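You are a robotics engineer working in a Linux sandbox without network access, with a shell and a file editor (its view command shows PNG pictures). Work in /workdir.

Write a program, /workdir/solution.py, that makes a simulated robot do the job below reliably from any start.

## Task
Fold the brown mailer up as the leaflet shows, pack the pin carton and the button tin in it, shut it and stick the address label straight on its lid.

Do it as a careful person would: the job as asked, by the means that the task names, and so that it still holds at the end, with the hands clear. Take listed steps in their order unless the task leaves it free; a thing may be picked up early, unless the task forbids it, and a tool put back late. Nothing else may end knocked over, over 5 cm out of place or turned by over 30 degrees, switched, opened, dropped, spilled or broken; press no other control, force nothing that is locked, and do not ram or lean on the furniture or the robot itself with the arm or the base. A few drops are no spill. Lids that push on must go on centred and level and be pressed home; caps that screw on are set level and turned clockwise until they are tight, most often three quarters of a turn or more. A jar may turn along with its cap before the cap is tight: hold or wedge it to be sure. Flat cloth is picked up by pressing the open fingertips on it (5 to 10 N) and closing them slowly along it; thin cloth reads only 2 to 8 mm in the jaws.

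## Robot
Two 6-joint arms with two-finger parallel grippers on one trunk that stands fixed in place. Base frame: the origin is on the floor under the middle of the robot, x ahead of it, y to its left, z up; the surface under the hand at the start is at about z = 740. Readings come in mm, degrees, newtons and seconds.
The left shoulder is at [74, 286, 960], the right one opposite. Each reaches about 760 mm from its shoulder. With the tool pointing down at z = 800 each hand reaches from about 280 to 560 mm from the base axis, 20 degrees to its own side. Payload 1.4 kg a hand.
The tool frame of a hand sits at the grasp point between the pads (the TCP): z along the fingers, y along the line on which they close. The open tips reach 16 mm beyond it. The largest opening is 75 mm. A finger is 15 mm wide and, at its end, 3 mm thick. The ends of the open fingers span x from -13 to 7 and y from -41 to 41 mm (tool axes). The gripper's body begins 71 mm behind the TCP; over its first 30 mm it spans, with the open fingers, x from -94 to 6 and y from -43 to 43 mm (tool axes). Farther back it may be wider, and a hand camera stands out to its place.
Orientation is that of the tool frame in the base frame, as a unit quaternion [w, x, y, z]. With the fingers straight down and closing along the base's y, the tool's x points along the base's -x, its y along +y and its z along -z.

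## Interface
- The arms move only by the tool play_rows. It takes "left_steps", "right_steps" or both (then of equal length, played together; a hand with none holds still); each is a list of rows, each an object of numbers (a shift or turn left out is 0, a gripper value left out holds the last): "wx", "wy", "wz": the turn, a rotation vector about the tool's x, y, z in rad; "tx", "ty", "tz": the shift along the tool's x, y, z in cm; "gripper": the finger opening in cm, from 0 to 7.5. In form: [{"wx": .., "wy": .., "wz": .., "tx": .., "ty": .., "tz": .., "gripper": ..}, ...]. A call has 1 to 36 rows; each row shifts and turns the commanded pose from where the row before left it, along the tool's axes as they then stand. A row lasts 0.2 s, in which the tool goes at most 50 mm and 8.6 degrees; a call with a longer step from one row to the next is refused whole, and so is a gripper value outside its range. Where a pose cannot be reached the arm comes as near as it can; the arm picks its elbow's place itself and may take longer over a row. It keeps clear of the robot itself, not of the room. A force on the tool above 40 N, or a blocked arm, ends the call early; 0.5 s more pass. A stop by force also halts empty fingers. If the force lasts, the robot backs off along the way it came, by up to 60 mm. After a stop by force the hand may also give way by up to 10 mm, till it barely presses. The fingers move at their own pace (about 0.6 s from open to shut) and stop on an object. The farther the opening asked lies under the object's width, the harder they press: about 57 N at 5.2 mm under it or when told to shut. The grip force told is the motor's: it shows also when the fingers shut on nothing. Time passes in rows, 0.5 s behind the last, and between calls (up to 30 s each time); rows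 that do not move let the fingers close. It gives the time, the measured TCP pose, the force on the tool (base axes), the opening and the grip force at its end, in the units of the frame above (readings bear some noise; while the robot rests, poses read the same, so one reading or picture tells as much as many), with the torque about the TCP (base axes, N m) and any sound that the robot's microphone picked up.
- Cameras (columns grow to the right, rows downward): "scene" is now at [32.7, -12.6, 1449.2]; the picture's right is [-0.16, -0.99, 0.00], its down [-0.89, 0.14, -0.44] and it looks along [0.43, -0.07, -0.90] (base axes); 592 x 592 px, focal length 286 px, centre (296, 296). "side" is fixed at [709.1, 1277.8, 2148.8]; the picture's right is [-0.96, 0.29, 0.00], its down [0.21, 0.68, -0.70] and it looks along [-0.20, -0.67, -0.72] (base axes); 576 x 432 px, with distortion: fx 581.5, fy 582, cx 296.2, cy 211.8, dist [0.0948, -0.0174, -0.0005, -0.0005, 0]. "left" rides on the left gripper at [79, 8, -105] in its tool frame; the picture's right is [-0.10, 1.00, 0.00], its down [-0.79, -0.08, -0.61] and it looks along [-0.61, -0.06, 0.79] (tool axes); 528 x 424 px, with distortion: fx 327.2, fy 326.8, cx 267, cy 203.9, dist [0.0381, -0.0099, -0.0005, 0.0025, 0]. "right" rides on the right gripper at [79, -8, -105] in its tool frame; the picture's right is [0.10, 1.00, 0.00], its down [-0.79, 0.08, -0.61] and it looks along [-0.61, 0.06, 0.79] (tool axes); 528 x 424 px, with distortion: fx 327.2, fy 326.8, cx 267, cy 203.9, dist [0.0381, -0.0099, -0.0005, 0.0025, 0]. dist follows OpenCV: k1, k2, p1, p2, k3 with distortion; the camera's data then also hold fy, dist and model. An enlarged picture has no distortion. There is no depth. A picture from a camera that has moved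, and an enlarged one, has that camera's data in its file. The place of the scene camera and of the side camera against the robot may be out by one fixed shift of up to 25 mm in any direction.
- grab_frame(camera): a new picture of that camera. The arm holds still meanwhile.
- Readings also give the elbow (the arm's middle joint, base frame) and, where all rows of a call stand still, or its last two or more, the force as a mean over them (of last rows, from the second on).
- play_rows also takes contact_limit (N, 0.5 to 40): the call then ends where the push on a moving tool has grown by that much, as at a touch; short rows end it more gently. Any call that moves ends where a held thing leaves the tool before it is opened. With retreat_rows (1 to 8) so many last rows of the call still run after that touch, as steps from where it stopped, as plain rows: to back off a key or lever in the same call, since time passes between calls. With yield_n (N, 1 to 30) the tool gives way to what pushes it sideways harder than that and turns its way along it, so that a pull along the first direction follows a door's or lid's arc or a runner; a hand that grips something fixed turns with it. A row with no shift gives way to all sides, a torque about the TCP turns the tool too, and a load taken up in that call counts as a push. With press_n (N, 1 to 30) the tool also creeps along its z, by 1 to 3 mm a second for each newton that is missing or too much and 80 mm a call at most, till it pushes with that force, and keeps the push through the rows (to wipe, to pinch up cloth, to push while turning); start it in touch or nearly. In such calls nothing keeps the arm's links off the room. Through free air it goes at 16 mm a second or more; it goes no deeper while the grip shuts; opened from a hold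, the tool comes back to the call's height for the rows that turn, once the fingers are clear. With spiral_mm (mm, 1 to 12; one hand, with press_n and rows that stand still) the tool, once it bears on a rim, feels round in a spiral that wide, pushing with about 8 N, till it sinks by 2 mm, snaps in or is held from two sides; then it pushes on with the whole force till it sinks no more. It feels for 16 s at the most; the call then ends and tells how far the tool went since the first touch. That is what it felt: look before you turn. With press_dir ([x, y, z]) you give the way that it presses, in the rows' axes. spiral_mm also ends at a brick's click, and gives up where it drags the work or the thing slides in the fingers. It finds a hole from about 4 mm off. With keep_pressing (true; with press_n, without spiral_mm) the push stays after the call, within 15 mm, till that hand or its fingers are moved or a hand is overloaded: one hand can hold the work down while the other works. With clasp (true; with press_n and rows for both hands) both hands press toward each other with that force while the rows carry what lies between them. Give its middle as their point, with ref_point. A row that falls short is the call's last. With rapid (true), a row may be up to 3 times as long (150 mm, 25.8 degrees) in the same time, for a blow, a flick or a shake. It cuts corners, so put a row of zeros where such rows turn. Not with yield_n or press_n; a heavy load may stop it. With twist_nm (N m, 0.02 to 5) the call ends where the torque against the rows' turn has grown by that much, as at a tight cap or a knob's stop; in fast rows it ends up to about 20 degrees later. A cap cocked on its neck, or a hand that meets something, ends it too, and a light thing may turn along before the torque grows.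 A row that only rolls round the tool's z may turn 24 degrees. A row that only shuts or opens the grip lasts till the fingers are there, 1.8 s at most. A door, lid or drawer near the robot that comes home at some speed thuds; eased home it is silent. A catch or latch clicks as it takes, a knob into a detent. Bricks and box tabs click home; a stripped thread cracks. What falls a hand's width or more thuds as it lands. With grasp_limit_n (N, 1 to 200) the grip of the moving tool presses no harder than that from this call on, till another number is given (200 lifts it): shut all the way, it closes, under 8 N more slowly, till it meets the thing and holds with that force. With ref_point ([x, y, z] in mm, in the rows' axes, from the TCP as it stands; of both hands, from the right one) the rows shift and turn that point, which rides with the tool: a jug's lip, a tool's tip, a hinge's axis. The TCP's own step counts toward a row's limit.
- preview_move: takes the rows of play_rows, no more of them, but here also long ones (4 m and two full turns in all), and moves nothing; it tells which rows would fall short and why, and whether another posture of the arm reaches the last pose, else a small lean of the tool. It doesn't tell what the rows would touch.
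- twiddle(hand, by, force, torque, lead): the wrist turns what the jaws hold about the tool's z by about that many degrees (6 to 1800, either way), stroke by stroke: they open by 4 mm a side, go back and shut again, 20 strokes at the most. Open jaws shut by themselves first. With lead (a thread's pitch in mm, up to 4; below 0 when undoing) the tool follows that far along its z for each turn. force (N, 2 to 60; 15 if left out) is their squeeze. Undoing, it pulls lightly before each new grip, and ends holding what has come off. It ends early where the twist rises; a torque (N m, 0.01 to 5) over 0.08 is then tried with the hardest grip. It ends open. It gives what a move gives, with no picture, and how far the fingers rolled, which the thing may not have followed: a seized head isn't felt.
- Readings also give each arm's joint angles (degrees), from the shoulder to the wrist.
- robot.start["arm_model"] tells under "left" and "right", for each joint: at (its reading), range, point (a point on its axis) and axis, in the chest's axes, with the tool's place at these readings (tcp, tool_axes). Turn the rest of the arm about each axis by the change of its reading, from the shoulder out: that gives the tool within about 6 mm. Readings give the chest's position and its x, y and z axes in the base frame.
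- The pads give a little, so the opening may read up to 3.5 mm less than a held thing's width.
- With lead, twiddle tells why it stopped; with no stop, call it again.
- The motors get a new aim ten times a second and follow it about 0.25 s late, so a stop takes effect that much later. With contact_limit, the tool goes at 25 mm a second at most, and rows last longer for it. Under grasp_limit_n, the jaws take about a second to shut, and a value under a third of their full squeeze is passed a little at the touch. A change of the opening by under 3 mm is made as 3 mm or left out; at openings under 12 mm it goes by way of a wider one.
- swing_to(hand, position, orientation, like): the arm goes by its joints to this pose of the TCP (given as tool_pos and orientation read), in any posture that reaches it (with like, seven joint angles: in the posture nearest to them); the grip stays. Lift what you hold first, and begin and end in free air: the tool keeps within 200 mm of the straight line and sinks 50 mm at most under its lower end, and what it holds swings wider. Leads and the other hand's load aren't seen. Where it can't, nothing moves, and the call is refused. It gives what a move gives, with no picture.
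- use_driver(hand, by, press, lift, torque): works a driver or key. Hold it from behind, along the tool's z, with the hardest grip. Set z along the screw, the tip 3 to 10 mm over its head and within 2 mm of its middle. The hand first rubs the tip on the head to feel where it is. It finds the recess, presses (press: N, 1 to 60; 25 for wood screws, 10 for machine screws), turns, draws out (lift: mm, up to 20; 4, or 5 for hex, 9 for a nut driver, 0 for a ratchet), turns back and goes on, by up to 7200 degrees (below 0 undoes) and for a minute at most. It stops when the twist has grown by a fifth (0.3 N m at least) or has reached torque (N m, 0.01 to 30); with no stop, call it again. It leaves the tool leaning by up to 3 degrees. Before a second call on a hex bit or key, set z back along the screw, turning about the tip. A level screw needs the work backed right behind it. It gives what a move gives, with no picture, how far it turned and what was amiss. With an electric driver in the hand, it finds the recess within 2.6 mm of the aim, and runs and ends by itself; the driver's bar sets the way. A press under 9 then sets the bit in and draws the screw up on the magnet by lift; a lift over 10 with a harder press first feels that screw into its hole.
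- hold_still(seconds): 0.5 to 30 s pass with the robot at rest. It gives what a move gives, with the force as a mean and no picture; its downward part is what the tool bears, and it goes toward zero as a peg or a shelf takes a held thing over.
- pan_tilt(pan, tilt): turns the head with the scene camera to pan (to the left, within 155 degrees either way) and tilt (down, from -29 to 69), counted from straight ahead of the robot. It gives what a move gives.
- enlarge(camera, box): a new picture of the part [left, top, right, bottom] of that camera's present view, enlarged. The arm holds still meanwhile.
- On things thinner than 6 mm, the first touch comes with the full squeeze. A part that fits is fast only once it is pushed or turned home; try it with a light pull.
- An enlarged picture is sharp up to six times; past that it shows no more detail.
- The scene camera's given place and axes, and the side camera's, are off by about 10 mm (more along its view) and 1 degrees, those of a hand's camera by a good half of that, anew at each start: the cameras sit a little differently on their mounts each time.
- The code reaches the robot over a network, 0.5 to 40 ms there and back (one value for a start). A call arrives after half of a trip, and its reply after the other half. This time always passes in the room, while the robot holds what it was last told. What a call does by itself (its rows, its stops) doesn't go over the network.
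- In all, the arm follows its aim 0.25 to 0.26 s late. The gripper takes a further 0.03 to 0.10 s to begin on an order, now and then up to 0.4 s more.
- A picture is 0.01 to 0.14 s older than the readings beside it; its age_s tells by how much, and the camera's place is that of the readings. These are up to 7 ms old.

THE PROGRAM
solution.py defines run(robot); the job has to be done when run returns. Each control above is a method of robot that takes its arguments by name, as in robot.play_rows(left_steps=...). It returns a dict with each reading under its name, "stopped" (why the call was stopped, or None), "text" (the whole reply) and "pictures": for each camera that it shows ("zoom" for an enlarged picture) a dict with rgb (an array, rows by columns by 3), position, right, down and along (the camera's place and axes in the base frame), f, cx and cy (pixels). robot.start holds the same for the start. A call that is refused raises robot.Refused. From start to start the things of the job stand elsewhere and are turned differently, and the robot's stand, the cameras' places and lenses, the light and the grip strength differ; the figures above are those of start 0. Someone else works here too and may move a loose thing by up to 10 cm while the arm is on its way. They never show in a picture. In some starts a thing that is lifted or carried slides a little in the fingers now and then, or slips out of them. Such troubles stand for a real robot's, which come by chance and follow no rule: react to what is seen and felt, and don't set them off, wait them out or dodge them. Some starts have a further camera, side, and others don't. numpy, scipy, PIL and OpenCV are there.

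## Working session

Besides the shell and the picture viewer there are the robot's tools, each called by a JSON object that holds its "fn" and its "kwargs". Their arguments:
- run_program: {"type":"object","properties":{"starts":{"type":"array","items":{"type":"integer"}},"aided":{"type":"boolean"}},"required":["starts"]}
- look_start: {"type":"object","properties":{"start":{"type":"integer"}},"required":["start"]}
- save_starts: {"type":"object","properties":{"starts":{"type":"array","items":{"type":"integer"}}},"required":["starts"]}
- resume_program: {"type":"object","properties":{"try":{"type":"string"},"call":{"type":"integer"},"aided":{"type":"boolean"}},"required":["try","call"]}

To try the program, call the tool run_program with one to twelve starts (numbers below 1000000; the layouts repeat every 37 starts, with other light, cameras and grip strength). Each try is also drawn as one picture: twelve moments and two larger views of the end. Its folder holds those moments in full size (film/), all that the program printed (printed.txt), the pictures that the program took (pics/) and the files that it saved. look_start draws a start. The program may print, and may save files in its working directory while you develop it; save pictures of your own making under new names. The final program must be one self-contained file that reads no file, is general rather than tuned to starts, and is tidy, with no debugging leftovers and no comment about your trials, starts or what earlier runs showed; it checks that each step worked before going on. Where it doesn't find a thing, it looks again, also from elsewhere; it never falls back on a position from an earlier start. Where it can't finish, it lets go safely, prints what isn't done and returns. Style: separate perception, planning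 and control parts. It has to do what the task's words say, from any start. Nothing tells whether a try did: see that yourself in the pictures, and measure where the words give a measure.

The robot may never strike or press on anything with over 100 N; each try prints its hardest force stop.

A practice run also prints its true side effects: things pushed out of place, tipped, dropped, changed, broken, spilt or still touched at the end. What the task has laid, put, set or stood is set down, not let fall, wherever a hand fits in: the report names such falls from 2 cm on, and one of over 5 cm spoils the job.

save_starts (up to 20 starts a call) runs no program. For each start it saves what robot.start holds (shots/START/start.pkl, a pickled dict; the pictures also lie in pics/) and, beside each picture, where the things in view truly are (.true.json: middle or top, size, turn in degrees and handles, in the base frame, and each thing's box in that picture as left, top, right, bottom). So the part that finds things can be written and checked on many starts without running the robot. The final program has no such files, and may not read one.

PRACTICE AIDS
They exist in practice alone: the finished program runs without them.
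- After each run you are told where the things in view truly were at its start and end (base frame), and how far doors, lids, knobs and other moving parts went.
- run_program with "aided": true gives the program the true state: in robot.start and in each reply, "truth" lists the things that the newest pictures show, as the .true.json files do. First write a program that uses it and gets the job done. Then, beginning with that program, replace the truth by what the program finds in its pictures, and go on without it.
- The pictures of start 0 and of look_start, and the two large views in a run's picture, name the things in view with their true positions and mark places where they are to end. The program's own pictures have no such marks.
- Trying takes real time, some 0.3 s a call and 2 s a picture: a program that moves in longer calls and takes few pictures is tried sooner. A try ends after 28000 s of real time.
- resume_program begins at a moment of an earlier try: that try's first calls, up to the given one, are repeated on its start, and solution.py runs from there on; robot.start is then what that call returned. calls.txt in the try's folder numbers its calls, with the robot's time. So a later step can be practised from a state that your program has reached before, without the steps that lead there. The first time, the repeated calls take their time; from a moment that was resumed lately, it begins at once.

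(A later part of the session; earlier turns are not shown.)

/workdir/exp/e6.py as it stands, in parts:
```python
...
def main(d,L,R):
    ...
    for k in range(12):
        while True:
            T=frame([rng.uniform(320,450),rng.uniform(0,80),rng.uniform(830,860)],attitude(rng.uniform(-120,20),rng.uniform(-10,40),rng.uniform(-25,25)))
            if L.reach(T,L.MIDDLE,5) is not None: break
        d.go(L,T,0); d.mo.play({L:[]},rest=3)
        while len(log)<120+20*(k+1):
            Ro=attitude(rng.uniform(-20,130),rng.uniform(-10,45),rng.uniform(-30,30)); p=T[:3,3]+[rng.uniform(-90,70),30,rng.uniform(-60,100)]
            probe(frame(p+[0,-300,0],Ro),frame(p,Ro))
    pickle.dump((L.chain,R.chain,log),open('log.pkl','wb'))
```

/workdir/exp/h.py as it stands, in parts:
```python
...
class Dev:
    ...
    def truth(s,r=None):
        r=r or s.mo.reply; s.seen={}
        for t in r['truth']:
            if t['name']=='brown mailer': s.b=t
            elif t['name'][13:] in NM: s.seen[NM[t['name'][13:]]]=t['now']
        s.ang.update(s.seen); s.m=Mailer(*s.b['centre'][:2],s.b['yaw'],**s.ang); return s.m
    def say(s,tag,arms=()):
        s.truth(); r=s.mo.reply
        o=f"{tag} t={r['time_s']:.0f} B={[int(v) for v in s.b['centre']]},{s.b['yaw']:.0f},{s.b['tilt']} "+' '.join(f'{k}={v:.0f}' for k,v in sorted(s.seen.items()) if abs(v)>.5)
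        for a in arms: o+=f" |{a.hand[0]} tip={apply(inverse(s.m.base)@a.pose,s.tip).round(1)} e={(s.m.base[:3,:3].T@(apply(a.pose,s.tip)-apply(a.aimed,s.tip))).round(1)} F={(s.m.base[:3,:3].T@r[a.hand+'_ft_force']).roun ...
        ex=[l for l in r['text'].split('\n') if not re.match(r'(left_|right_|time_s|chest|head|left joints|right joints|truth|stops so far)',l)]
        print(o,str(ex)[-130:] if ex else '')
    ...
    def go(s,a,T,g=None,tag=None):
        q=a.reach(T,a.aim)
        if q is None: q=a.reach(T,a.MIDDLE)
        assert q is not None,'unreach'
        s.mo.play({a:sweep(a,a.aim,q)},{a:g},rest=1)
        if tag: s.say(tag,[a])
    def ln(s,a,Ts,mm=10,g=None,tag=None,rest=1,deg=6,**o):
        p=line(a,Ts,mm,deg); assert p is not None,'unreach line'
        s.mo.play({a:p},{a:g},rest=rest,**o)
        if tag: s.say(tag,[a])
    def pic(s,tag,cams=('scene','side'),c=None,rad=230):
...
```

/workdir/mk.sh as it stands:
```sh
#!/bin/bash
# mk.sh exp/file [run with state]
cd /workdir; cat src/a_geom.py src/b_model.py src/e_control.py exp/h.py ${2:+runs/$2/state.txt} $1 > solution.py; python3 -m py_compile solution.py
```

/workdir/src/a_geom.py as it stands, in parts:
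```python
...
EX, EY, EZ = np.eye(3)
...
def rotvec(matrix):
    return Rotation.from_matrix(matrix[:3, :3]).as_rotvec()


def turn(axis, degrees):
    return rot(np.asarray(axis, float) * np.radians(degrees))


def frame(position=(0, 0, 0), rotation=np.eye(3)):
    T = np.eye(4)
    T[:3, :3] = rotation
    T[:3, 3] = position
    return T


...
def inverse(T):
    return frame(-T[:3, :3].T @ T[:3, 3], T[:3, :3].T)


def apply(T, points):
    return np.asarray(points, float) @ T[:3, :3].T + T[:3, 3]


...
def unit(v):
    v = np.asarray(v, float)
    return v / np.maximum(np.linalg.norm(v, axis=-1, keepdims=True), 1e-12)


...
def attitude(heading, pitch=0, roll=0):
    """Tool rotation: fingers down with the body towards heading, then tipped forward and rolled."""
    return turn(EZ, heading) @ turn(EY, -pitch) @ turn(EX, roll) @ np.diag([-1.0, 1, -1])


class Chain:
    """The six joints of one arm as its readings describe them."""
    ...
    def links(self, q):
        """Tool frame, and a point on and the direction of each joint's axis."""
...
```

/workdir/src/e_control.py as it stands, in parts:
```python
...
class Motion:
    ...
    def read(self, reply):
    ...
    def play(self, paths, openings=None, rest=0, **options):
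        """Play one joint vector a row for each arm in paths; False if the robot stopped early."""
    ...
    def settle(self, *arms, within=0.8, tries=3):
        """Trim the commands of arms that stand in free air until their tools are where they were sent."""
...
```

View /workdir/start0/pics/000_scene.png

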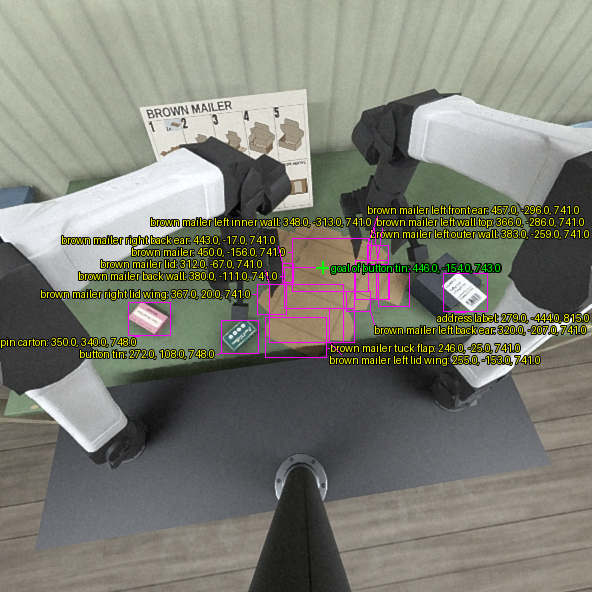

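View /workdir/start0/pics/000_side.png

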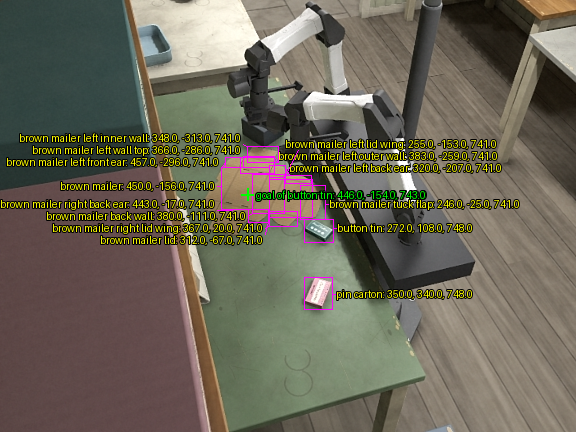

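```bash
cd /workdir; ls pics start0 start0/pics shots/0 shots/0/pics; ls runs/003_start1 runs/003_start1/* | head -50; sed -i 's/pickle.dump((L.chain,R.chain,log)/pickle.dump((log)/' exp/e6.py; ./mk.sh exp/e6.py
```

```text
pics:

shots/0:
pics
start.pkl

shots/0/pics:
000_left.json
000_left.png
000_left.true.json
000_right.json
000_right.png
000_right.true.json
000_scene.json
000_scene.png
000_scene.true.json
000_side.json
000_side.png
000_side.true.json

start0:
pics

start0/pics:
000_left.json
000_left.png
000_right.json
000_right.png
000_scene.json
000_scene.png
000_side.json
000_side.png
runs/003_start1/calls.txt
runs/003_start1/film.png
runs/003_start1/printed.txt
runs/003_start1/solution.py

runs/003_start1:
calls.txt
film
film.png
pics
printed.txt
solution.py

runs/003_start1/film:
00_0s.png
01_0s.png
02_0s.png
03_0s.png
04_0s.png
05_0s.png
06_0s.png
07_0s.png
08_0s.png
09_0s.png
10_0s.png
11_0s.png

runs/003_start1/pics:
000_left.json
000_left.png
000_right.json
000_right.png
000_scene.json
000_scene.png
000_side.json
000_side.png
001_zoom.json
001_zoom.png
002_zoom.json
002_zoom.png
003_zoom.json
003_zoom.png
004_zoom.json
004_zoom.png
005_zoom.json
005_zoom.png
006_zoom.json
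006_zoom.png
007_zoom.json
007_zoom.png
```

{"fn": "run_program", "kwargs": {"starts": [28], "aided": true}}

```text
start 28: the program ran to its end; ended at 60 s after 386 calls; force stops 0; side effects: none; picture: runs/015_start28/film.png
truly, at the start (base frame, mm): brown mailer middle [403.0, -1.0, 741.0], turned -98.0 degrees; pin carton middle [676.0, 223.0, 748.0], turned -140.0 degrees; brown mailer inside top [406.0, -2.0, 743.0], turned -98.0 degrees; button tin middle [388.0, 336.0, 748.0], turned 18.0 degrees; address label middle [608.0, -337.0, 815.0], turned -78.0 degrees; brown mailer right front ear middle [307.0, -103.0, 741.0], turned to -0.0 degrees (shut 90.0, open 0.0); brown mailer left front ear middle [337.0, 122.0, 741.0], turned to -0.0 degrees (shut 90.0, open 0.0); brown mailer right outer wall middle [386.0, -123.0, 741.0], turned to -0.0 degrees (shut 90.0, open 0.0); brown mailer left wall top middle [423.0, 152.0, 741.0], turned to 0.0 degrees (shut 90.0, open 0.0); brown mailer left inner wall middle [427.0, 184.0, 741.0], turned to 0.0 degrees (shut 90.0, open 0.0); brown mailer left outer wall middle [419.0, 120.0, 741.0], turned to -0.0 degrees (shut 90.0, open 0.0); brown mailer right wall top middle [382.0, -155.0, 741.0], turned to 0.0 degrees (shut 90.0, open 0.0); brown mailer front wall middle [321.0, 10.0, 741.0], turned to -0.0 degrees (shut 90.0, open 0.0); brown mailer right inner wall middle [378.0, -186.0, 741.0], turned to 0.0 degrees (shut 90.0, open 0.0); brown mailer right back ear middle [468.0, -125.0, 741.0], turned to 0.0 degrees (shut 90.0, open 0.0); brown mailer left back ear middle [498.0, 101.0, 741.0], turned to 0.0 degrees (shut 90.0, open 0.0)
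truly, at the end (base frame, mm): brown mailer middle [403.0, -1.0, 741.0], turned -98.0 degrees; pin carton middle [676.0, 223.0, 748.0], turned -140.0 degrees; brown mailer inside top [406.0, -2.0, 743.0], turned -98.0 degrees; button tin middle [388.0, 336.0, 748.0], turned 18.0 degrees; address label middle [608.0, -337.0, 815.0], turned -78.0 degrees; brown mailer front wall middle [321.0, 10.0, 741.0], turned to -0.0 degrees (shut 90.0, open 0.0); brown mailer left front ear middle [337.0, 122.0, 741.0], turned to -0.0 degrees (shut 90.0, open 0.0); brown mailer left outer wall middle [419.0, 120.0, 741.0], turned to -0.0 degrees (shut 90.0, open 0.0); brown mailer left wall top middle [423.0, 152.0, 741.0], turned to 0.0 degrees (shut 90.0, open 0.0); brown mailer back wall middle [485.0, -12.0, 741.0], turned to -0.0 degrees (shut 90.0, open 0.0); brown mailer left inner wall middle [427.0, 184.0, 741.0], turned to 0.0 degrees (shut 90.0, open 0.0); brown mailer right inner wall middle [378.0, -186.0, 741.0], turned to 0.0 degrees (shut 90.0, open 0.0); brown mailer left back ear middle [498.0, 101.0, 741.0], turned to 0.0 degrees (shut 90.0, open 0.0); brown mailer right front ear middle [307.0, -103.0, 741.0], turned to -0.0 degrees (shut 90.0, open 0.0); brown mailer right wall top middle [382.0, -155.0, 741.0], turned to 0.0 degrees (shut 90.0, open 0.0); brown mailer right outer wall middle [386.0, -123.0, 741.0], turned to -0.0 degrees (shut 90.0, open 0.0)
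truly, parts that move: brown mailer right front ear turns from 90 (shut) to 0 (open) degrees: -0 at the start, -0 to -0 on the way, -0 at the end; brown mailer left front ear turns from 90 (shut) to 0 (open) degrees: -0 at the start, -0 to -0 on the way, -0 at the end; brown mailer right outer wall turns from 90 (shut) to 0 (open) degrees: -0 at the start, -0 to -0 on the way, -0 at the end; brown mailer left wall top turns from 90 (shut) to 0 (open) degrees: 0 at the start, 0 to 0 on the way, 0 at the end; brown mailer left inner wall turns from 90 (shut) to 0 (open) degrees: 0 at the start, 0 to 0 on the way, 0 at the end; brown mailer left outer wall turns from 90 (shut) to 0 (open) degrees: -0 at the start, -0 to -0 on the way, -0 at the end; brown mailer right wall top turns from 90 (shut) to 0 (open) degrees: 0 at the start, 0 to 0 on the way, 0 at the end; brown mailer front wall turns from 90 (shut) to 0 (open) degrees: -0 at the start, -0 to -0 on the way, -0 at the end
31 right hand would fall short: row 10, 11, 12, 13, 14, 15, 16, 17, 18, 19, 20, 21, 22, 23, 24, 25, 26, 27, 28, 29, 30, 31 (row 10: the arm would meet the robot's body; short by 5.0 mm and 0.0 degrees; no clear posture reaches the last pose from here) 0.24054837226867676
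15 right hand would fall short: row 11, 12, 13, 14, 15 (row 11: the arm would meet the robot's body; short by 12.0 mm and 0.0 degrees; no clear posture reaches the last pose from here; it does with the tool turned by [-8.0, 29.0, -2.0] degrees about the base axes) 0.10493636131286621
26 right hand would fall short: row 6, 7, 8, 9, 10, 11, 12, 13, 14, 15, 16, 17, 18, 19, 20, 21, 22, 23, 24, 25, 26 (row 6: the arm would meet the other arm; short by 10.0 mm and 0.0 degrees; no clear posture reaches the last pose from here) 0.20651984214782715
31 every row is in reach 0.07701516151428223
17 right hand would fall short: row 5, 6, 7, 8, 9, 10, 11, 12, 13, 14, 15, 16, 17 (row 5: the arm would meet the other arm; short by 5.0 mm and 0.0 degrees; no clear posture reaches the last pose from here) 0.1696460247039795
31 right hand would fall short: row 15, 16, 17, 18, 19, 20, 21, 22, 23, 24, 25, 26, 27, 28, 29, 30, 31 (row 15: the arm would meet the other arm; short by 7.0 mm and 0.0 degrees; no clear posture reaches the last pose from here; it does with the tool turned by [9.0, -28.0, -6.0] degrees about the base  0.20522522926330566
real 100.34519028663635
```

```bash
cd /workdir; cat > dev/lib.py <<'E'
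import sys,pickle,re,glob,json,time
exec(open('/workdir/src/a_geom.py').read()+open('/workdir/src/b_model.py').read())
np.set_printoptions(suppress=True,linewidth=200,precision=1)
E
cat > /tmp/a.py <<'E'
exec(open('/workdir/dev/lib.py').read())
st=pickle.load(open('shots/28/start.pkl','rb')); L,R=Chain(st,'left'),Chain(st,'right')
log=pickle.load(open('runs/015_start28/log.pkl','rb'))
from collections import Counter
c=Counter()
print(R.points, R.axes, R.tool, np.degrees(R.low),np.degrees(R.high))
for k,(ql,Q,t) in enumerate(log):
    m=re.search(r'\(row (\d+): (.*?); short by ([\d.]+) mm and ([\d.]+)',t)
    c[(k<120,m and m.group(2), m and m.group(1)=='1')]+=1
    if k<60 and m and 'body' in m.group(2):
        i=int(m.group(1))-1
        T,P,A=R.links(Q[i]); print(i,m.group(3),T[:3,3],P[3],P[4],P[5],apply(T,[80,-8,-105]))
print(c)
E
python3 /tmp/a.py
```

```text
[[  60.  -300.   919.1]
 [  76.3 -288.5  960. ]
 [ 160.4 -229.4 1203.2]
 [ 366.7  -84.4 1196.6]
 [ 399.5  -61.4 1122.9]
 [ 367.2  -83.7 1087.3]] [[ 0.   0.   1. ]
 [-0.6  0.8  0. ]
 [-0.6  0.8  0. ]
 [-0.6  0.8  0. ]
 [-0.8 -0.6 -0. ]
 [ 0.   0.  -1. ]] [[ -1.   -0.    0.  323.3]
 [ -0.    1.    0.  -82.6]
 [ -0.    0.   -1.  956.2]
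 [  0.    0.    0.    1. ]] [-148.  -88.    2.  -88.    2. -118.] [173. 118. 175.  88. 178. 118.]
9 5.0 [310.   29.5 770.5] [180.5  31.5 958.2] [203.5  94.5 907.7] [220.7  59.6 871.7] [187.8 -20.5 778.8]
11 7.0 [ 290.  -130.2  733.6] [ 199.  -166.2  956.1] [ 251.8 -115.5  915.2] [ 247.2 -132.   865. ] [ 184.1 -197.   776. ]
17 7.0 [230.  -34.6 769.4] [ 161.3  -58.2 1000.2] [186.1   0.9 946. ] [184.2 -24.3 899.5] [ 201.9 -138.3  846.5]
22 12.0 [ 180.  -268.6  764.1] [ 222.8 -186.   988.3] [ 244.6 -170.9  908.7] [ 212.5 -203.   881.4] [ 128.3 -298.   882.2]
24 9.0 [160.   42.3 855. ] [ 155.2   93.1 1093.8] [ 164.1  129.8 1019. ] [155.9  90.3 984.6] [164.8 -34.4 962.6]
20 10.0 [ 200.  -285.7  856.1] [  90.2 -289.3 1074.8] [ 157.7 -265.6 1031. ] [ 142.  -269.8  980.6] [ 152.7 -385.4  929.1]
16 4.0 [ 240.  -166.3  738.1] [216.  -67.3 955.8] [229.2 -47.7 875.3] [210.5 -90.2 849.7] [ 273.  -200.1  861.6]
23 5.0 [ 170.  -246.   839.2] [ 189.7 -312.2 1071.4] [ 222.4 -315.4  994.2] [ 182.7 -290.4  969.5] [ 159.8 -372.7  875.5]
23 5.0 [ 170.  -290.8  836.6] [ 270.5 -340.8 1054.4] [ 277.8 -342.2  970.9] [ 232.5 -318.8  956.7] [ 156.2 -404.6  902.5]
13 5.0 [270.  -29.1 754.9] [148.8 -82.8 950. ] [177.7 -12.1 915.5] [189.5 -30.7 867.2] [ 193.  -130.9  789.3]
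9 7.0 [310.    0.6 791.3] [ 203.5 -142.6  959.2] [259.4 -81.3 947.1] [265.  -79.8 894.4] [185.6 -42.9 802.4]
23 8.0 [170.  -62.  838.6] [ 280.7  -81.1 1046.8] [301.6 -60.4 968.2] [260.3 -80.4 941.7] [ 137.9 -110.3  957.5]
23 4.0 [170.  -28.  855.3] [ 236.3  -64.6 1082.7] [ 264.4  -27.  1013.2] [234.8 -49.6 975.5] [113.  -82.6 961.4]
12 5.0 [ 280.  -180.9  806.6] [ 267.6 -304.4  996.8] [ 326.2 -305.7  936.8] [ 295.6 -279.5  902.3] [ 180.7 -253.7  854.9]
20 4.0 [200.  -19.3 845.1] [ 115.6 -186.1 1004.9] [ 151.9 -111.7  991.6] [ 161.5 -112.7  939.5] [ 74.4 -53.4 868.6]
13 6.0 [ 270.  -199.9  771.2] [303.1 -59.5 963.8] [298.7 -63.9 880.1] [ 281.2 -113.9  878.8] [ 184.1 -103.   797.8]
19 6.0 [ 210.  -347.7  764.1] [ 174.3 -277.7  991.5] [ 223.9 -268.   924.6] [ 192.3 -281.7  884.3] [ 184.9 -408.3  878.9]
23 4.0 [ 170.  -197.8  824.3] [ 277.5 -176.6 1041.5] [ 293.9 -167.4  959.7] [ 248.7 -183.1  937. ] [ 148.1 -260.6  938.6]
23 7.0 [170.  -84.  789.3] [ 210.   -54.2 1029.7] [225.6 -28.6 951.4] [206.9 -68.3 921.6] [ 84.8 -60.3 887.6]
22 6.0 [ 180.  -204.   788.3] [ 238.1 -279.1 1008.3] [ 266.  -275.8  929.3] [ 220.6 -257.3  909.3] [ 177.9 -333.1  816.8]
21 6.0 [ 190.  -236.5  770.8] [227.7 -90.9 959.3] [229.5 -88.8 875.5] [ 211.6 -137.5  864.9] [ 112.9 -216.6  876.4]
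18 12.0 [220.  -40.1 832.8] [ 248.1 -185.8  996.3] [ 310.1 -148.2  954.1] [ 276.7 -135.9  914.9] [ 165.5 -158.1  857.6]
22 4.0 [ 180.  -296.9  795.8] [ 245.1 -199.9 1008.7] [ 255.7 -194.2  925.7] [ 222.6 -232.7  910.6] [ 103.7 -217.2  868.7]
14 10.0 [260.  -11.2 746.2] [174.4 -55.  968.8] [202.6   5.2 917.6] [197.5 -16.3 869.4] [ 280.8 -106.1  835.9]
23 11.0 [ 170.  -257.2  839.4] [ 135.6 -190.4 1068.1] [ 158.4 -157.5  994.3] [ 143.6 -195.   960. ] [ 151.4 -321.6  953.4]
13 8.0 [270.  -72.6 797.8] [ 188.1 -185.6  997.4] [ 248.  -132.3  972.7] [ 241.9 -130.7  920. ] [ 182.1 -169.8  815.1]
23 5.0 [ 170.  -269.5  858.5] [ 289.6 -402.9 1019.2] [ 273.6 -395.8  937.2] [ 238.7 -356.2  941.5] [ 119.1 -381.4  907.2]
23 11.0 [ 170.  -197.6  779.6] [ 228.6 -152.5 1013.6] [ 247.  -136.4  933.4] [ 207.5 -160.2  907.3] [ 210.3 -282.3  872.8]
13 12.0 [270.   12.  732.2] [166.6  10.7 943.2] [187.   70.2 887.6] [195.2  39.5 845.2] [216.  -80.6 809.6]
8 5.0 [320.  -10.4 808.7] [ 221.5   32.  1016.5] [243.5  77.1 949.2] [252.5  33.  921.3] [188.3  -9.1 820.2]
17 7.0 [230.  -45.7 733.4] [170.1 -97.8 964.4] [202.9 -37.8 915.8] [193.9 -55.3 866.6] [ 225.5 -159.3  800.9]
18 5.0 [ 220.  -299.   758.9] [ 232.2 -272.9 1001.6] [ 277.5 -265.8  931.3] [ 241.6 -271.5  892.7] [ 156.5 -359.1  858.1]
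23 5.0 [ 170.  -107.9  842. ] [ 277.4 -121.1 1054.7] [ 298.5 -103.8  975.4] [ 252.2 -116.1  952.9] [ 184.2 -216.7  915.8]
17 6.0 [230.  -36.9 762.7] [146.7 -71.2 985.6] [170.8  -7.7 936.3] [173.8 -31.3 888.9] [ 186.8 -142.7  829.3]
9 10.0 [310.  -40.4 798.8] [ 217.3  -49.  1020.8] [249.7   2.6 963.2] [253.4 -33.7 924.7] [181.9 -16.5 821.2]
18 12.0 [220.  -80.1 804.2] [164.7  60.8 984.9] [167.3  69.5 901.5] [173.8  18.2 889.6] [ 148.  -104.   912.5]
15 10.0 [ 250.  -145.9  748.7] [229.4   5.5 931.2] [224.2  -3.8 848. ] [224.3 -56.7 851.2] [139.9 -73.2 757.8]
24 13.0 [160.   32.9 854. ] [ 160.3   51.7 1099.3] [ 170.6   87.9 1024.3] [168.8  46.4 991.4] [ 55.6  34.5 935.2]
21 11.0 [190.  -75.9 750.3] [212.6  38.9 964.1] [218.9  52.8 881.6] [204.1   6.7 860.3] [ 165.9 -113.6  874.8]
20 6.0 [ 200.  -263.4  783.9] [224.6 -78.2 929. ] [216.  -89.9 846.4] [ 205.5 -141.7  849.3] [ 115.9 -226.6  879.1]
13 11.0 [270.  -48.7 773.9] [ 239.9 -219.8  910.4] [ 311.5 -187.9  880.4] [ 289.7 -171.   835.2] [ 177.7 -111.9  844.4]
22 9.0 [ 180.  -103.4  734.2] [281.7 -66.1 950.8] [296.3 -50.8 869.6] [257.3 -77.5 845.9] [ 167.2 -167.   849.4]
20 8.0 [ 200.  -323.8  751.6] [ 288.8 -238.1  960.6] [ 285.8 -238.9  876.8] [ 236.8 -256.   866.3] [ 295.4 -363.9  834. ]
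20 13.0 [ 200.  -150.4  785.2] [ 186.3 -185.1 1026.8] [ 230.4 -145.   967.7] [ 210.7 -163.9  922.4] [ 103.3 -196.3  862.8]
18 9.0 [220.  -15.  737.3] [ 147.2 -124.2  943.1] [182.5 -53.3 915.5] [183.5 -59.6 862.9] [ 158.  -129.6  760.1]
16 10.0 [ 240.  -250.   781.9] [ 249.1 -287.7 1022.2] [ 298.  -284.6  954.2] [ 262.6 -274.5  916.1] [ 168.5 -334.   854.9]
16 4.0 [ 240.  -322.6  740.4] [ 333.9 -179.8  905.4] [ 321.4 -185.3  822.6] [ 289.6 -227.4  827.5] [ 175.6 -212.1  773.8]
14 10.0 [ 260.  -243.1  766.8] [ 286.6 -339.5  981.3] [ 324.  -346.1  906.5] [ 288.4 -316.8  880.3] [ 178.7 -333.7  818.6]
18 11.0 [220.  -27.5 838.1] [  98.4 -118.9 1016.4] [114.9 -41.  990.1] [130.9 -52.1 940.8] [ 175.6 -147.8  870.4]
12 12.0 [ 280.  -252.6  794.2] [ 285.5 -147.6 1008.3] [ 308.7 -131.9  929.2] [ 285.9 -175.   908.5] [ 175.1 -193.9  849.4]
23 7.0 [ 170.  -264.7  831.2] [ 181.  -266.3 1076. ] [ 226.1 -253.7 1006.3] [ 189.8 -257.   967.8] [ 125.1 -354.1  917.7]
9 4.0 [ 310.  -228.5  752.7] [ 196.9 -263.5  966.4] [ 271.8 -243.6  934.2] [ 263.6 -244.8  881.9] [ 188.7 -271.5  783. ]
19 5.0 [ 210.  -150.6  734.8] [ 261.3 -156.9  972.6] [ 294.7 -133.2  899.4] [ 257.7 -148.   864.6] [ 176.5 -238.5  827.8]
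22 10.0 [ 180.  -174.2  812.2] [ 181.8  -92.7 1041.2] [197.1 -66.9 962.8] [ 180.  -107.3  933.2] [ 160.8 -232.8  929.2]
9 7.0 [ 310.  -208.7  800.6] [ 232.1 -147.1 1013.3] [ 276.  -108.2  953.4] [ 268.2 -144.9  916. ] [ 187.9 -218.4  850.6]
19 13.0 [210.   41.8 755.7] [ 176.2 -121.8  929.4] [221.3 -52.7 914.8] [214.7 -45.5 862.7] [142.6 -71.8 761.6]
19 10.0 [ 210.  -249.9  743.1] [ 263.3 -254.7  981.8] [ 297.4 -247.2  905.5] [ 254.9 -247.8  873.8] [ 172.4 -336.5  835.7]
13 11.0 [270.   45.  782.8] [ 219.6   40.7 1020.2] [244.5  93.7 960.1] [243.2  62.5 917.3] [179.5 -24.3 849.9]
Counter({(False, 'the arm would meet the other arm', False): 212, (True, "the arm would meet the robot's body", False): 117, (False, None, None): 26, (True, None, None): 3, (False, "the arm would meet the robot's body", True): 1, (False, 'the arm would meet the other arm', True): 1})
```

```bash
cd /workdir; cat > /tmp/a.py <<'E'
exec(open('/workdir/dev/lib.py').read())
st=pickle.load(open('shots/28/start.pkl','rb')); L,R=Chain(st,'left'),Chain(st,'right')
log=pickle.load(open('runs/015_start28/log.pkl','rb'))
D=[]
for k,(ql,Q,t) in enumerate(log):
    m=re.search(r'\(row (\d+): (.*?); short by ([\d.]+) mm and ([\d.]+)',t)
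    if m and int(m.group(1))>1:
        i=int(m.group(1))-1; s=min(float(m.group(3)),13)/10
        q=Q[i]+(Q[i-1]-Q[i])*(s-.3)
        D.append(('body' in m.group(2),L.links(ql),R.links(q)))
names='tip f2 f3 f4 b1 b2 cam brk j6 j5 j4 fa1 fa2 fa3 el'.split()
H=np.array([[0,0,6],[-10,0,-18],[-12,0,-48],[-45,0,-50],[-22,0,-88],[-66,0,-88],[80,8,-105],[35,0,-115]],float)
r0=np.array([10,17,24,24,40,40,30,18,35,40,40,40,40,40,45.])
def sph(l,side,H):
    T,P,A=l; return np.vstack([apply(T,H*[1,side,1]),P[5],P[4],P[3],P[3]*.75+P[2]*.25,P[3]*.5+P[2]*.5,P[3]*.25+P[2]*.75,P[2]])
def res(x,show=False):
    r=x[:15];h=H+x[15:39].reshape(8,3);X,z0,z1,mg=x[39:];o=[];w=[]
    for b,l,rr in D:
        S=sph(rr,-1,h)
        if b:
            d=np.hypot(np.maximum(S[:,0]-X,0),np.maximum(np.maximum(z0-S[:,2],S[:,2]-z1),0))-r-mg;o.append(d.min());w.append(names[d.argmin()])
        else:
            d=np.linalg.norm(S[:,None]-sph(l,1,h),axis=2)-r-r[:,None]-mg;o.append(d.min());i,j=np.unravel_index(d.argmin(),d.shape);w+= [names[i],names[j]]
    if show: return np.array(o),w
    return np.r_[o,(r-r0)/5,x[15:39]/5,(mg-10)/10]
x=least_squares(res,np.r_[r0,np.zeros(24),150,820,880,10],loss='soft_l1',f_scale=3,max_nfev=40).x
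o,w=res(x,1);b=np.array([d[0] for d in D]);from collections import Counter
print(dict(zip(names,x[:15].round())),H+x[15:39].reshape(8,3),x[39:],Counter(w));print(np.percentile(o[b],[0,5,25,50,75,95,100]),np.percentile(o[~b],[0,5,25,50,75,95,100]))
E
python3 /tmp/a.py
```

```text
{'tip': np.float64(27.0), 'f2': np.float64(18.0), 'f3': np.float64(27.0), 'f4': np.float64(19.0), 'b1': np.float64(32.0), 'b2': np.float64(25.0), 'cam': np.float64(27.0), 'brk': np.float64(28.0), 'j6': np.float64(39.0), 'j5': np.float64(61.0), 'j4': np.float64(74.0), 'fa1': np.float64(40.0), 'fa2': np.float64(46.0), 'fa3': np.float64(40.0), 'el': np.float64(45.0)} [[   4.6   -2.5   10.7]
 [ -13.7   -7.6   -1.2]
 [  -4.8  -19.5  -27.9]
 [ -85.5   21.2  -42.7]
 [ -10.9  -20.6  -73.5]
 [ -79.7  -30.   -77.1]
 [  97.7    0.  -107.9]
 [  54.4   -4.5  -89.4]] [176.7 760.3 872.1 -27.1] Counter({'j5': 252, 'j4': 59, 'b2': 58, 'cam': 46, 'brk': 31, 'f4': 27, 'tip': 26, 'b1': 21, 'f3': 10, 'j6': 6, 'fa2': 5})
[-8.2 -2.1 -0.2 -0.1 -0.1  2.2 21.1] [-25.8 -10.1  -4.6   0.2   3.8  12.8  36.1]
```

```bash
cd /workdir; cat > /tmp/a.py <<'E'
exec(open('/workdir/dev/lib.py').read())
st=pickle.load(open('shots/28/start.pkl','rb')); L,R=Chain(st,'left'),Chain(st,'right')
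log=pickle.load(open('runs/015_start28/log.pkl','rb'))
def fr(c,q,side):
    T,P,A=c.links(q); u=unit(P[3]-P[2])
    return np.array([T@np.diag([1,side,1,1]),frame(P[5],np.c_[A[4],np.cross(A[5],A[4]),A[5]]),frame(P[4],np.c_[A[4],A[3],np.cross(A[4],A[3])]),frame(P[3],np.c_[u,A[3],np.cross(u,A[3])])])
D=[]
for k,(ql,Q,t) in enumerate(log):
    m=re.search(r'\(row (\d+): (.*?); short by ([\d.]+) mm and ([\d.]+)',t)
    if m and int(m.group(1))>1:
        i=int(m.group(1))-1; s=min(float(m.group(3)),13)/10
        q=Q[i]+(Q[i-1]-Q[i])*(s-.3)
        D.append(('body' in m.group(2),fr(L,ql,1),fr(R,q,-1)))
b=np.array([d[0] for d in D]);FL=np.array([d[1] for d in D]);FR=np.array([d[2] for d in D])
S0=np.array([[0,0,0,5,22],[0,-12,0,-30,25],[0,-20,0,-88,42],[0,-66,0,-88,42],[0,85,8,-110,38],[0,35,0,-115,22],[1,0,0,0,42],[2,0,0,0,42],[2,25,0,0,42],[2,0,0,30,35],[3,0,20,0,42],[3,0,-20,0,42],[3,-60,0,0,40],[3,-120,0,0,40]],float)
k=S0[:,0].astype(int)
def res(x,show=False):
    S=S0[:,1:]+x[3:].reshape(-1,4);r=S[:,3];p=np.c_[S[:,:3],np.ones(len(S))];X,z0,z1=x[:3]
    A=np.einsum('nsij,sj->nsi',FL[:,k],p)[...,:3];B=np.einsum('nsij,sj->nsi',FR[:,k],p)[...,:3]
    d1=(np.hypot(np.maximum(B[...,0]-X,0),np.maximum(np.maximum(z0-B[...,2],B[...,2]-z1),0))-r).min(1)
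    d2=(np.linalg.norm(A[:,:,None]-B[:,None],axis=3)-r-r[:,None]).min((1,2))
    o=np.where(b,d1,d2)
    if show: return o,S
    return np.r_[o,x[3:]/4]
x=least_squares(res,np.r_[140,780,880,np.zeros(4*len(S0))],loss='soft_l1',f_scale=3,max_nfev=100).x
o,S=res(x,1);print(np.c_[k,S].round(),x[:3]);print(np.percentile(o[b],[0,5,25,50,75,95,100]),np.percentile(o[~b],[0,5,25,50,75,95,100]))
E
python3 /tmp/a.py
```

```text
[[   0.   21.  -19.    3.    0.]
 [   0.  -19.   10.  -28.   15.]
 [   0.  -29.    8.  -84.   40.]
 [   0.  -66.   -8.  -83.   25.]
 [   0.   83.    7. -119.   11.]
 [   0.   32.   -5. -121.    2.]
 [   1.   -2.   -7.    4.   34.]
 [   2.  -26.    4.   -9.   24.]
 [   2.   28.  -12.   -1.   35.]
 [   2.  -23.    0.   17.   23.]
 [   3.    7.    5.  -11.   40.]
 [   3.    3.  -10.  -13.   51.]
 [   3.  -60.   -2.    1.   38.]
 [   3. -124.   -4.   23.   41.]] [168.3 776.2 861.9]
[-10.9  -5.2  -1.2  -0.4   1.7   7.4  39.1] [-35.2  -8.3  -2.8  -0.1   2.9  12.5  40.6]
```

```bash
cd /workdir; cat exp/e4.py exp/e5.py; cat runs/013_start28/printed.txt | cut -c1-260 | head -40
```

```text
START=28
def main(d,L,R):
    I=np.eye(4); tip=np.array([7,0,16.])
    # look at right fingers with the left camera
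    d.go(R,d.T([400,-60,800],attitude(0,0),B=I),0)
    d.go(L,d.T([380,90,830],attitude(-90,50),B=I),75)
    P=[]
    for hd,g in ((0,0),(90,0),(90,40)):
        d.go(R,d.T([400,-60,800],attitude(hd,0),B=I),g); d.mo.play({R:[]},rest=3)
        p=d.robot.enlarge(camera='left',box=[130,20,400,236])['pictures']['zoom']; P.append((p,L.pose,R.pose,tool_frame(d.mo.reply,'left'),L.mount_error))
    pickle.dump(P,open('log.pkl','wb'))
    d.go(L,d.T([300,300,950],attitude(0,0),B=I),75)
    for hd,pt,rl in ((0,0,0),(0,15,0),(0,30,0),(0,40,0),(90,-15,0),(90,-30,0),(90,-40,0),(0,0,20),(0,0,40),(0,0,55),(0,20,55),(0,20,65)):
        Ro=turn(EZ,hd)@turn(EX,rl)@attitude(0,pt)
        try: d.go(R,d.T([380,-330,775],Ro,tip,I),0)
        except AssertionError: print('skip',hd,pt,rl);continue
        d.ln(R,[d.T([380,-330,750],Ro,tip,I)]);d.mo.settle(R);o=[]
        for z in (744,741,738,735):
            d.ln(R,[d.T([380,-330,z],Ro,tip,I)]); f=d.mo.reply['right_ft_force'][2]; o.append((round(float(apply(R.pose,tip)[2]-740),1),f))
            if f>18: break
        print(hd,pt,rl,o); d.ln(R,[d.T([380,-330,785],Ro,tip,I)])
    for hd,y in ((0,-250),(90,-250),(140,-180)):
        Ro=attitude(hd,0);o=[]
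        d.go(R,d.T([230,y,790],Ro,tip,I),0)
        for dep in (2,6,12,20,30,40,50,60):
            x0=255-(dep*1.2 if hd==0 else dep*.5)-(10 if hd==0 else 0)
            d.ln(R,[d.T([x0-10,y,R.aimed[2,3]-16],Ro,tip,I),d.T([x0-10,y,740-dep],Ro,tip,I)],20)
            for x in np.arange(x0+10,330,12):
                d.ln(R,[d.T([x,y,740-dep],Ro,tip,I)],12,rest=1)
                if x-apply(R.pose,tip)[0]>8: break
            T=R.pose; o.append(apply(inverse(T),[280,y,740]).round(1).tolist())
        print(hd,o); d.ln(R,[d.T([x0-10,y,740-dep],Ro,tip,I),d.T([x0-10,y,790],Ro,tip,I)],20)
START=28
def main(d,L,R):
    RL=attitude(20,25)
    d.go(L,d.T([-50,25,80],RL),50); d.go(R,d.T([100,-130,100],attitude(160,20)),0)
    d.ln(L,[d.T([-50,25,12],RL)]); d.mo.settle(L); d.ln(L,[d.T([-50,25,-8],RL)],3,tag='hold')
    B=d.m.base
    def T(a,r,h,roll=15):
        a=np.radians(a); return d.T([55,-54-r*np.cos(a)-h*np.sin(a),r*np.sin(a)-h*np.cos(a)],turn(EX,roll)@attitude(180,25),B=B)
    for push in (6,12,20):
        d.go(R,T(0,75,-30)); d.ln(R,[T(0,68,10)],5); d.ln(R,[T(0,62-push,10)],5,tag='in')
        for z in (-5,0,6,14): d.ln(R,[T(0,62-push-max(z,0)*.4,-z)],3,tag=f'z{z}')
        if d.m['front']>10: break
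    else: return
    d.ln(R,[T(0,66,-14)],4,tag='rel'); d.ln(R,[T(0,66,10)],4)
    d.ln(R,[T(0,62-push,10),T(0,56-push,-14),T(45,40,4)],3,tag='a45')
    d.ln(R,[T(70,42,4),T(90,42,4)],4,tag='a90'); d.pic('90')
    d.ln(R,[T(70,42,4),T(45,48,4),T(20,62,3)],4,tag='rel')
    d.mo.play({R:[]},rest=25); d.say('wait')
    d.ln(R,[T(20,42,4),T(45,42,4),T(70,42,4),T(90,42,4),T(120,45,4)],4,tag='a120'); d.pic('120')
    d.ln(R,[T(90,42,4),T(70,42,4),T(35,60,4)],4,tag='rel')
    d.ln(R,[T(35,42,4),T(70,42,4),T(90,42,4),T(120,45,4),T(150,45,3)],4,tag='a150'); d.pic('150',['side'])
    d.ln(R,[T(120,45,4),T(90,42,4),T(70,42,4),T(45,60,4)],4,tag='rel')
    d.mo.play({R:[]},rest=25); d.say('wait')
    d.mo.play({R:[]},rest=75); d.say('wait',[L])
31 right hand would fall short: row 10, 11, 12, 13, 14, 15, 16, 17, 18, 19, 20, 21, 22, 23, 24, 25, 26, 27, 28, 29, 30, 31 (row 10: the arm would meet the robot's body; short by 5.0 mm and 0.0 degrees; no clear posture reaches the last pose from here) 0.194315
15 right hand would fall short: row 11, 12, 13, 14, 15 (row 11: the arm would meet the robot's body; short by 12.0 mm and 0.0 degrees; no clear posture reaches the last pose from here; it does with the tool turned by [-8.0, 29.0, -2.0] degrees about the base a
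26 right hand would fall short: row 6, 7, 8, 9, 10, 11, 12, 13, 14, 15, 16, 17, 18, 19, 20, 21, 22, 23, 24, 25, 26 (row 6: the arm would meet the other arm; short by 10.0 mm and 0.0 degrees; no clear posture reaches the last pose from here) 0.17775893211364746
31 every row is in reach 0.06907200813293457
Traceback (most recent call last):
  File "solution.py", line 433, in run
    try: main(d,d.L,d.R)
         ~~~~^^^^^^^^^^^
  File "solution.py", line 466, in main
    d.go(L,T,0); d.mo.play({L:[]},rest=3)
    ~~~~^^^^^^^
  File "solution.py", line 407, in go
    s.mo.play({a:sweep(a,a.aim,q)},{a:g},rest=1)
    ~~~~~~~~~^^^^^^^^^^^^^^^^^^^^^^^^^^^^^^^^^^^
  File "solution.py", line 318, in play
    self.read(self.robot.play_rows(**rows, **options))
              ~~~~~~~~~~~~~~~~~~~~^^^^^^^^^^^^^^^^^^^
Refused: row 1 steps farther than a row can; nothing moved

real 44.488154888153076
```

```bash
cd /workdir; cat > exp/e7.py <<'E'
START=28
def main(d,L,R):
    I=np.eye(4)
    d.go(L,d.T([300,330,950],attitude(0),B=I),75)
    B=d.m.base
    def T(a,z,w=60,Y=-52): return d.T([45,Y,z],turn(EX,-a)@attitude(180,0),np.array([0,-w/2,16.]),B)
    d.go(R,T(-2.5,60,68,-50),68); d.ln(R,[T(-2.5,10,68,-50)]); d.mo.settle(R)
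    d.ln(R,[T(-2.5,-4,68,-50)],3,tag='down')
    d.ln(R,[T(-2.5,-4)],3,g=40,rest=5,tag='pinch',grasp_limit_n=10)
    for a in (8,20,35,50):
        d.ln(R,[T(a,-4)],4,tag=f'a{a}'); print(d.mo.reply['right_torque'],d.mo.reply['right_finger_force'],np.degrees(rotvec(inverse(R.aimed)@R.pose)).round(1))
    d.pic('50')
    d.ln(R,[T(50,-4,75)],3,g=75,rest=2,tag='open')
    d.ln(R,[T(25,-2,75)],4,tag='back'); d.ln(R,[T(0,-2,75)],4,tag='back')
    d.mo.play({R:[]},rest=25); d.say('wait'); d.pic('w')
E
./mk.sh exp/e7.py
```

```text
(no output)
```

{"fn": "run_program", "kwargs": {"starts": [28], "aided": true}}

```text
start 28: the program ran to its end; ended at 15 s after 9 calls; force stops 0; side effects: pc box front is still touched; picture: runs/016_start28/film.png
truly, at the start (base frame, mm): brown mailer middle [403.0, -1.0, 741.0], turned -98.0 degrees; pin carton middle [676.0, 223.0, 748.0], turned -140.0 degrees; brown mailer inside top [406.0, -2.0, 743.0], turned -98.0 degrees; button tin middle [388.0, 336.0, 748.0], turned 18.0 degrees; address label middle [608.0, -337.0, 815.0], turned -78.0 degrees; brown mailer right front ear middle [307.0, -103.0, 741.0], turned to -0.0 degrees (shut 90.0, open 0.0); brown mailer left front ear middle [337.0, 122.0, 741.0], turned to -0.0 degrees (shut 90.0, open 0.0); brown mailer right outer wall middle [386.0, -123.0, 741.0], turned to -0.0 degrees (shut 90.0, open 0.0); brown mailer left wall top middle [423.0, 152.0, 741.0], turned to 0.0 degrees (shut 90.0, open 0.0); brown mailer left inner wall middle [427.0, 184.0, 741.0], turned to 0.0 degrees (shut 90.0, open 0.0); brown mailer left outer wall middle [419.0, 120.0, 741.0], turned to -0.0 degrees (shut 90.0, open 0.0); brown mailer right wall top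 middle [382.0, -155.0, 741.0], turned to 0.0 degrees (shut 90.0, open 0.0); brown mailer front wall middle [321.0, 10.0, 741.0], turned to -0.0 degrees (shut 90.0, open 0.0); brown mailer right inner wall middle [378.0, -186.0, 741.0], turned to 0.0 degrees (shut 90.0, open 0.0); brown mailer right back ear middle [468.0, -125.0, 741.0], turned to 0.0 degrees (shut 90.0, open 0.0); brown mailer left back ear middle [498.0, 101.0, 741.0], turned to 0.0 degrees (shut 90.0, open 0.0)
truly, at the end (base frame, mm): brown mailer middle [402.0, -1.0, 742.0], turned -99.0 degrees; pin carton middle [676.0, 223.0, 748.0], turned -140.0 degrees; brown mailer inside top [406.0, -2.0, 743.0], turned -99.0 degrees; button tin middle [388.0, 336.0, 748.0], turned 18.0 degrees; address label middle [608.0, -337.0, 815.0], turned -78.0 degrees; brown mailer front wall middle [320.0, 11.0, 742.0], turned to 0.2 degrees (shut 90.0, open 0.0); brown mailer right front ear middle [304.0, -101.0, 742.0], turned to 0.0 degrees (shut 90.0, open 0.0); brown mailer right outer wall middle [384.0, -122.0, 742.0], turned to 0.0 degrees (shut 90.0, open 0.0); brown mailer right wall top middle [379.0, -154.0, 742.0], turned to -0.0 degrees (shut 90.0, open 0.0); brown mailer right inner wall middle [374.0, -186.0, 742.0], turned to -0.0 degrees (shut 90.0, open 0.0); brown mailer back wall middle [484.0, -14.0, 742.0], turned to -0.0 degrees (shut 90.0, open 0.0); brown mailer right back ear middle [466.0, -126.0, 742.0], turned to 0.0 degrees (shut 90.0, open 0.0); brown mailer left front ear middle [338.0, 123.0, 742.0], turned to 0.0 degrees (shut 90.0, open 0.0); brown mailer left outer wall middle [420.0, 120.0, 742.0], turned to 0.0 degrees (shut 90.0, open 0.0); brown mailer left wall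 top middle [425.0, 152.0, 742.0], turned to -0.0 degrees (shut 90.0, open 0.0); brown mailer left back ear middle [500.0, 99.0, 742.0], turned to 0.0 degrees (shut 90.0, open 0.0)
truly, parts that move: brown mailer right front ear turns from 90 (shut) to 0 (open) degrees: -0 at the start, -0 to -0 on the way, 0 at the end; brown mailer left front ear turns from 90 (shut) to 0 (open) degrees: -0 at the start, -0 to -0 on the way, 0 at the end; brown mailer right outer wall turns from 90 (shut) to 0 (open) degrees: -0 at the start, -0 to -0 on the way, 0 at the end; brown mailer left wall top turns from 90 (shut) to 0 (open) degrees: 0 at the start, 0 to 0 on the way, -0 at the end; brown mailer left inner wall turns from 90 (shut) to 0 (open) degrees: 0 at the start, 0 to 0 on the way, 0 at the end; brown mailer left outer wall turns from 90 (shut) to 0 (open) degrees: -0 at the start, -0 to -0 on the way, 0 at the end; brown mailer right wall top turns from 90 (shut) to 0 (open) degrees: 0 at the start, 0 to 0 on the way, -0 at the end; brown mailer front wall turns from 90 (shut) to 0 (open) degrees: -0 at the start, -0 to 0.3 on the way, 0.2 at the end
down t=10 B=[403, -1, 741],-98,0  |r tip=[ 47.2 -50.    1.1] e=[2.2 0.  5.1] F=[ 3. -3. 11.] w=67.7 
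pinch t=11 B=[402, -1, 742],-98,0  |r tip=[ 46.5 -50.9   1. ] e=[1.6 0.2 5. ] F=[ 3. -5.  8.] w=59.7 
a8 t=13 B=[404, -2, 742],-99,0  |r tip=[ 46.7 -50.    0.3] e=[1.4 2.4 4.3] F=[ 3. -2.  7.] w=43.6 
[-0.04, -0.18, -0.03] 0.6 [ 0.9  0.5 -0.2]
a20 t=14 B=[403, -1, 742],-99,0  |r tip=[ 47.  -49.1  -0.8] e=[1.  2.1 3.2] F=[ 3. -1.  6.] w=40.6 
[-0.09, -0.16, -0.06] 0.0 [0.9 0.4 0.2]
a35 t=15 B=[402, -1, 742],-99,0  |r tip=[ 46.7 -49.6  -1.8] e=[1.  0.6 2.2] F=[ 5. -5.  3.] w=40.6 
[-0.04, -0.14, 0.02] 0.1 [0.5 0.3 0.1]
Traceback (most recent call last):
  File "solution.py", line 435, in run
    try: main(d,d.L,d.R)
         ~~~~^^^^^^^^^^^
  File "solution.py", line 449, in main
    d.ln(R,[T(a,-4)],4,tag=f'a{a}'); print(d.mo.reply['right_torque'],d.mo.reply['right_finger_force'],np.degrees(rotvec(inverse(R.aimed)@R.pose)).round(1))
    ~~~~^^^^^^^^^^^^^^^^^^^^^^^^^^^
  File "solution.py", line 412, in ln
    p=line(a,Ts,mm,deg); assert p is not None,'unreach line'
                                ^^^^^^^^^^^^^
AssertionError: unreach line

real 17.571444272994995
```

```bash
cd /workdir; cat > exp/e7.py <<'E'
START=28
def main(d,L,R):
    I=np.eye(4)
    d.go(L,d.T([300,330,950],attitude(0),B=I),75)
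    for a0,lim,pt,z0 in ((-2.5,5,0,-6),(-4,10,0,-6),(-4,10,25,-6),(-6,20,25,-8)):
        B=d.truth().base if pt or lim>5 else d.m.base
        print('---',a0,lim,pt)
        def T(a,z,w=60,Y=-52): return d.T([45,Y,z],turn(EX,-a)@attitude(180,pt),np.array([6,-w/2,16.]),B)
        d.go(R,T(a0,30,66,-49),66); d.ln(R,[T(a0,10,66,-49)]); d.mo.settle(R)
        d.ln(R,[T(a0,z0,66,-49)],3,tag='down')
        def ex(): print('    ',d.mo.reply['right_torque'],d.mo.reply['right_finger_force'],np.degrees(rotvec(inverse(R.aimed)@R.pose)).round(1),'outer',apply(inverse(d.m.base)@R.pose,[6,R.opening/2,16]).round(1),d.seen.get('front'))
        ex()
        d.ln(R,[T(a0,z0)],3,g=40,rest=10,tag='pinch',grasp_limit_n=lim);ex()
        for a in (0,3,8,20,35):
            d.ln(R,[T(a,z0)],4,tag=f'a{a}',rest=0); ex()
            if R.opening<50: break
        d.ln(R,[T(a,z0,75)],3,g=75,rest=2,tag='open')
        d.ln(R,[T(0,40,75)],10,tag='back')
E
./mk.sh exp/e7.py
```

```text
(no output)
```

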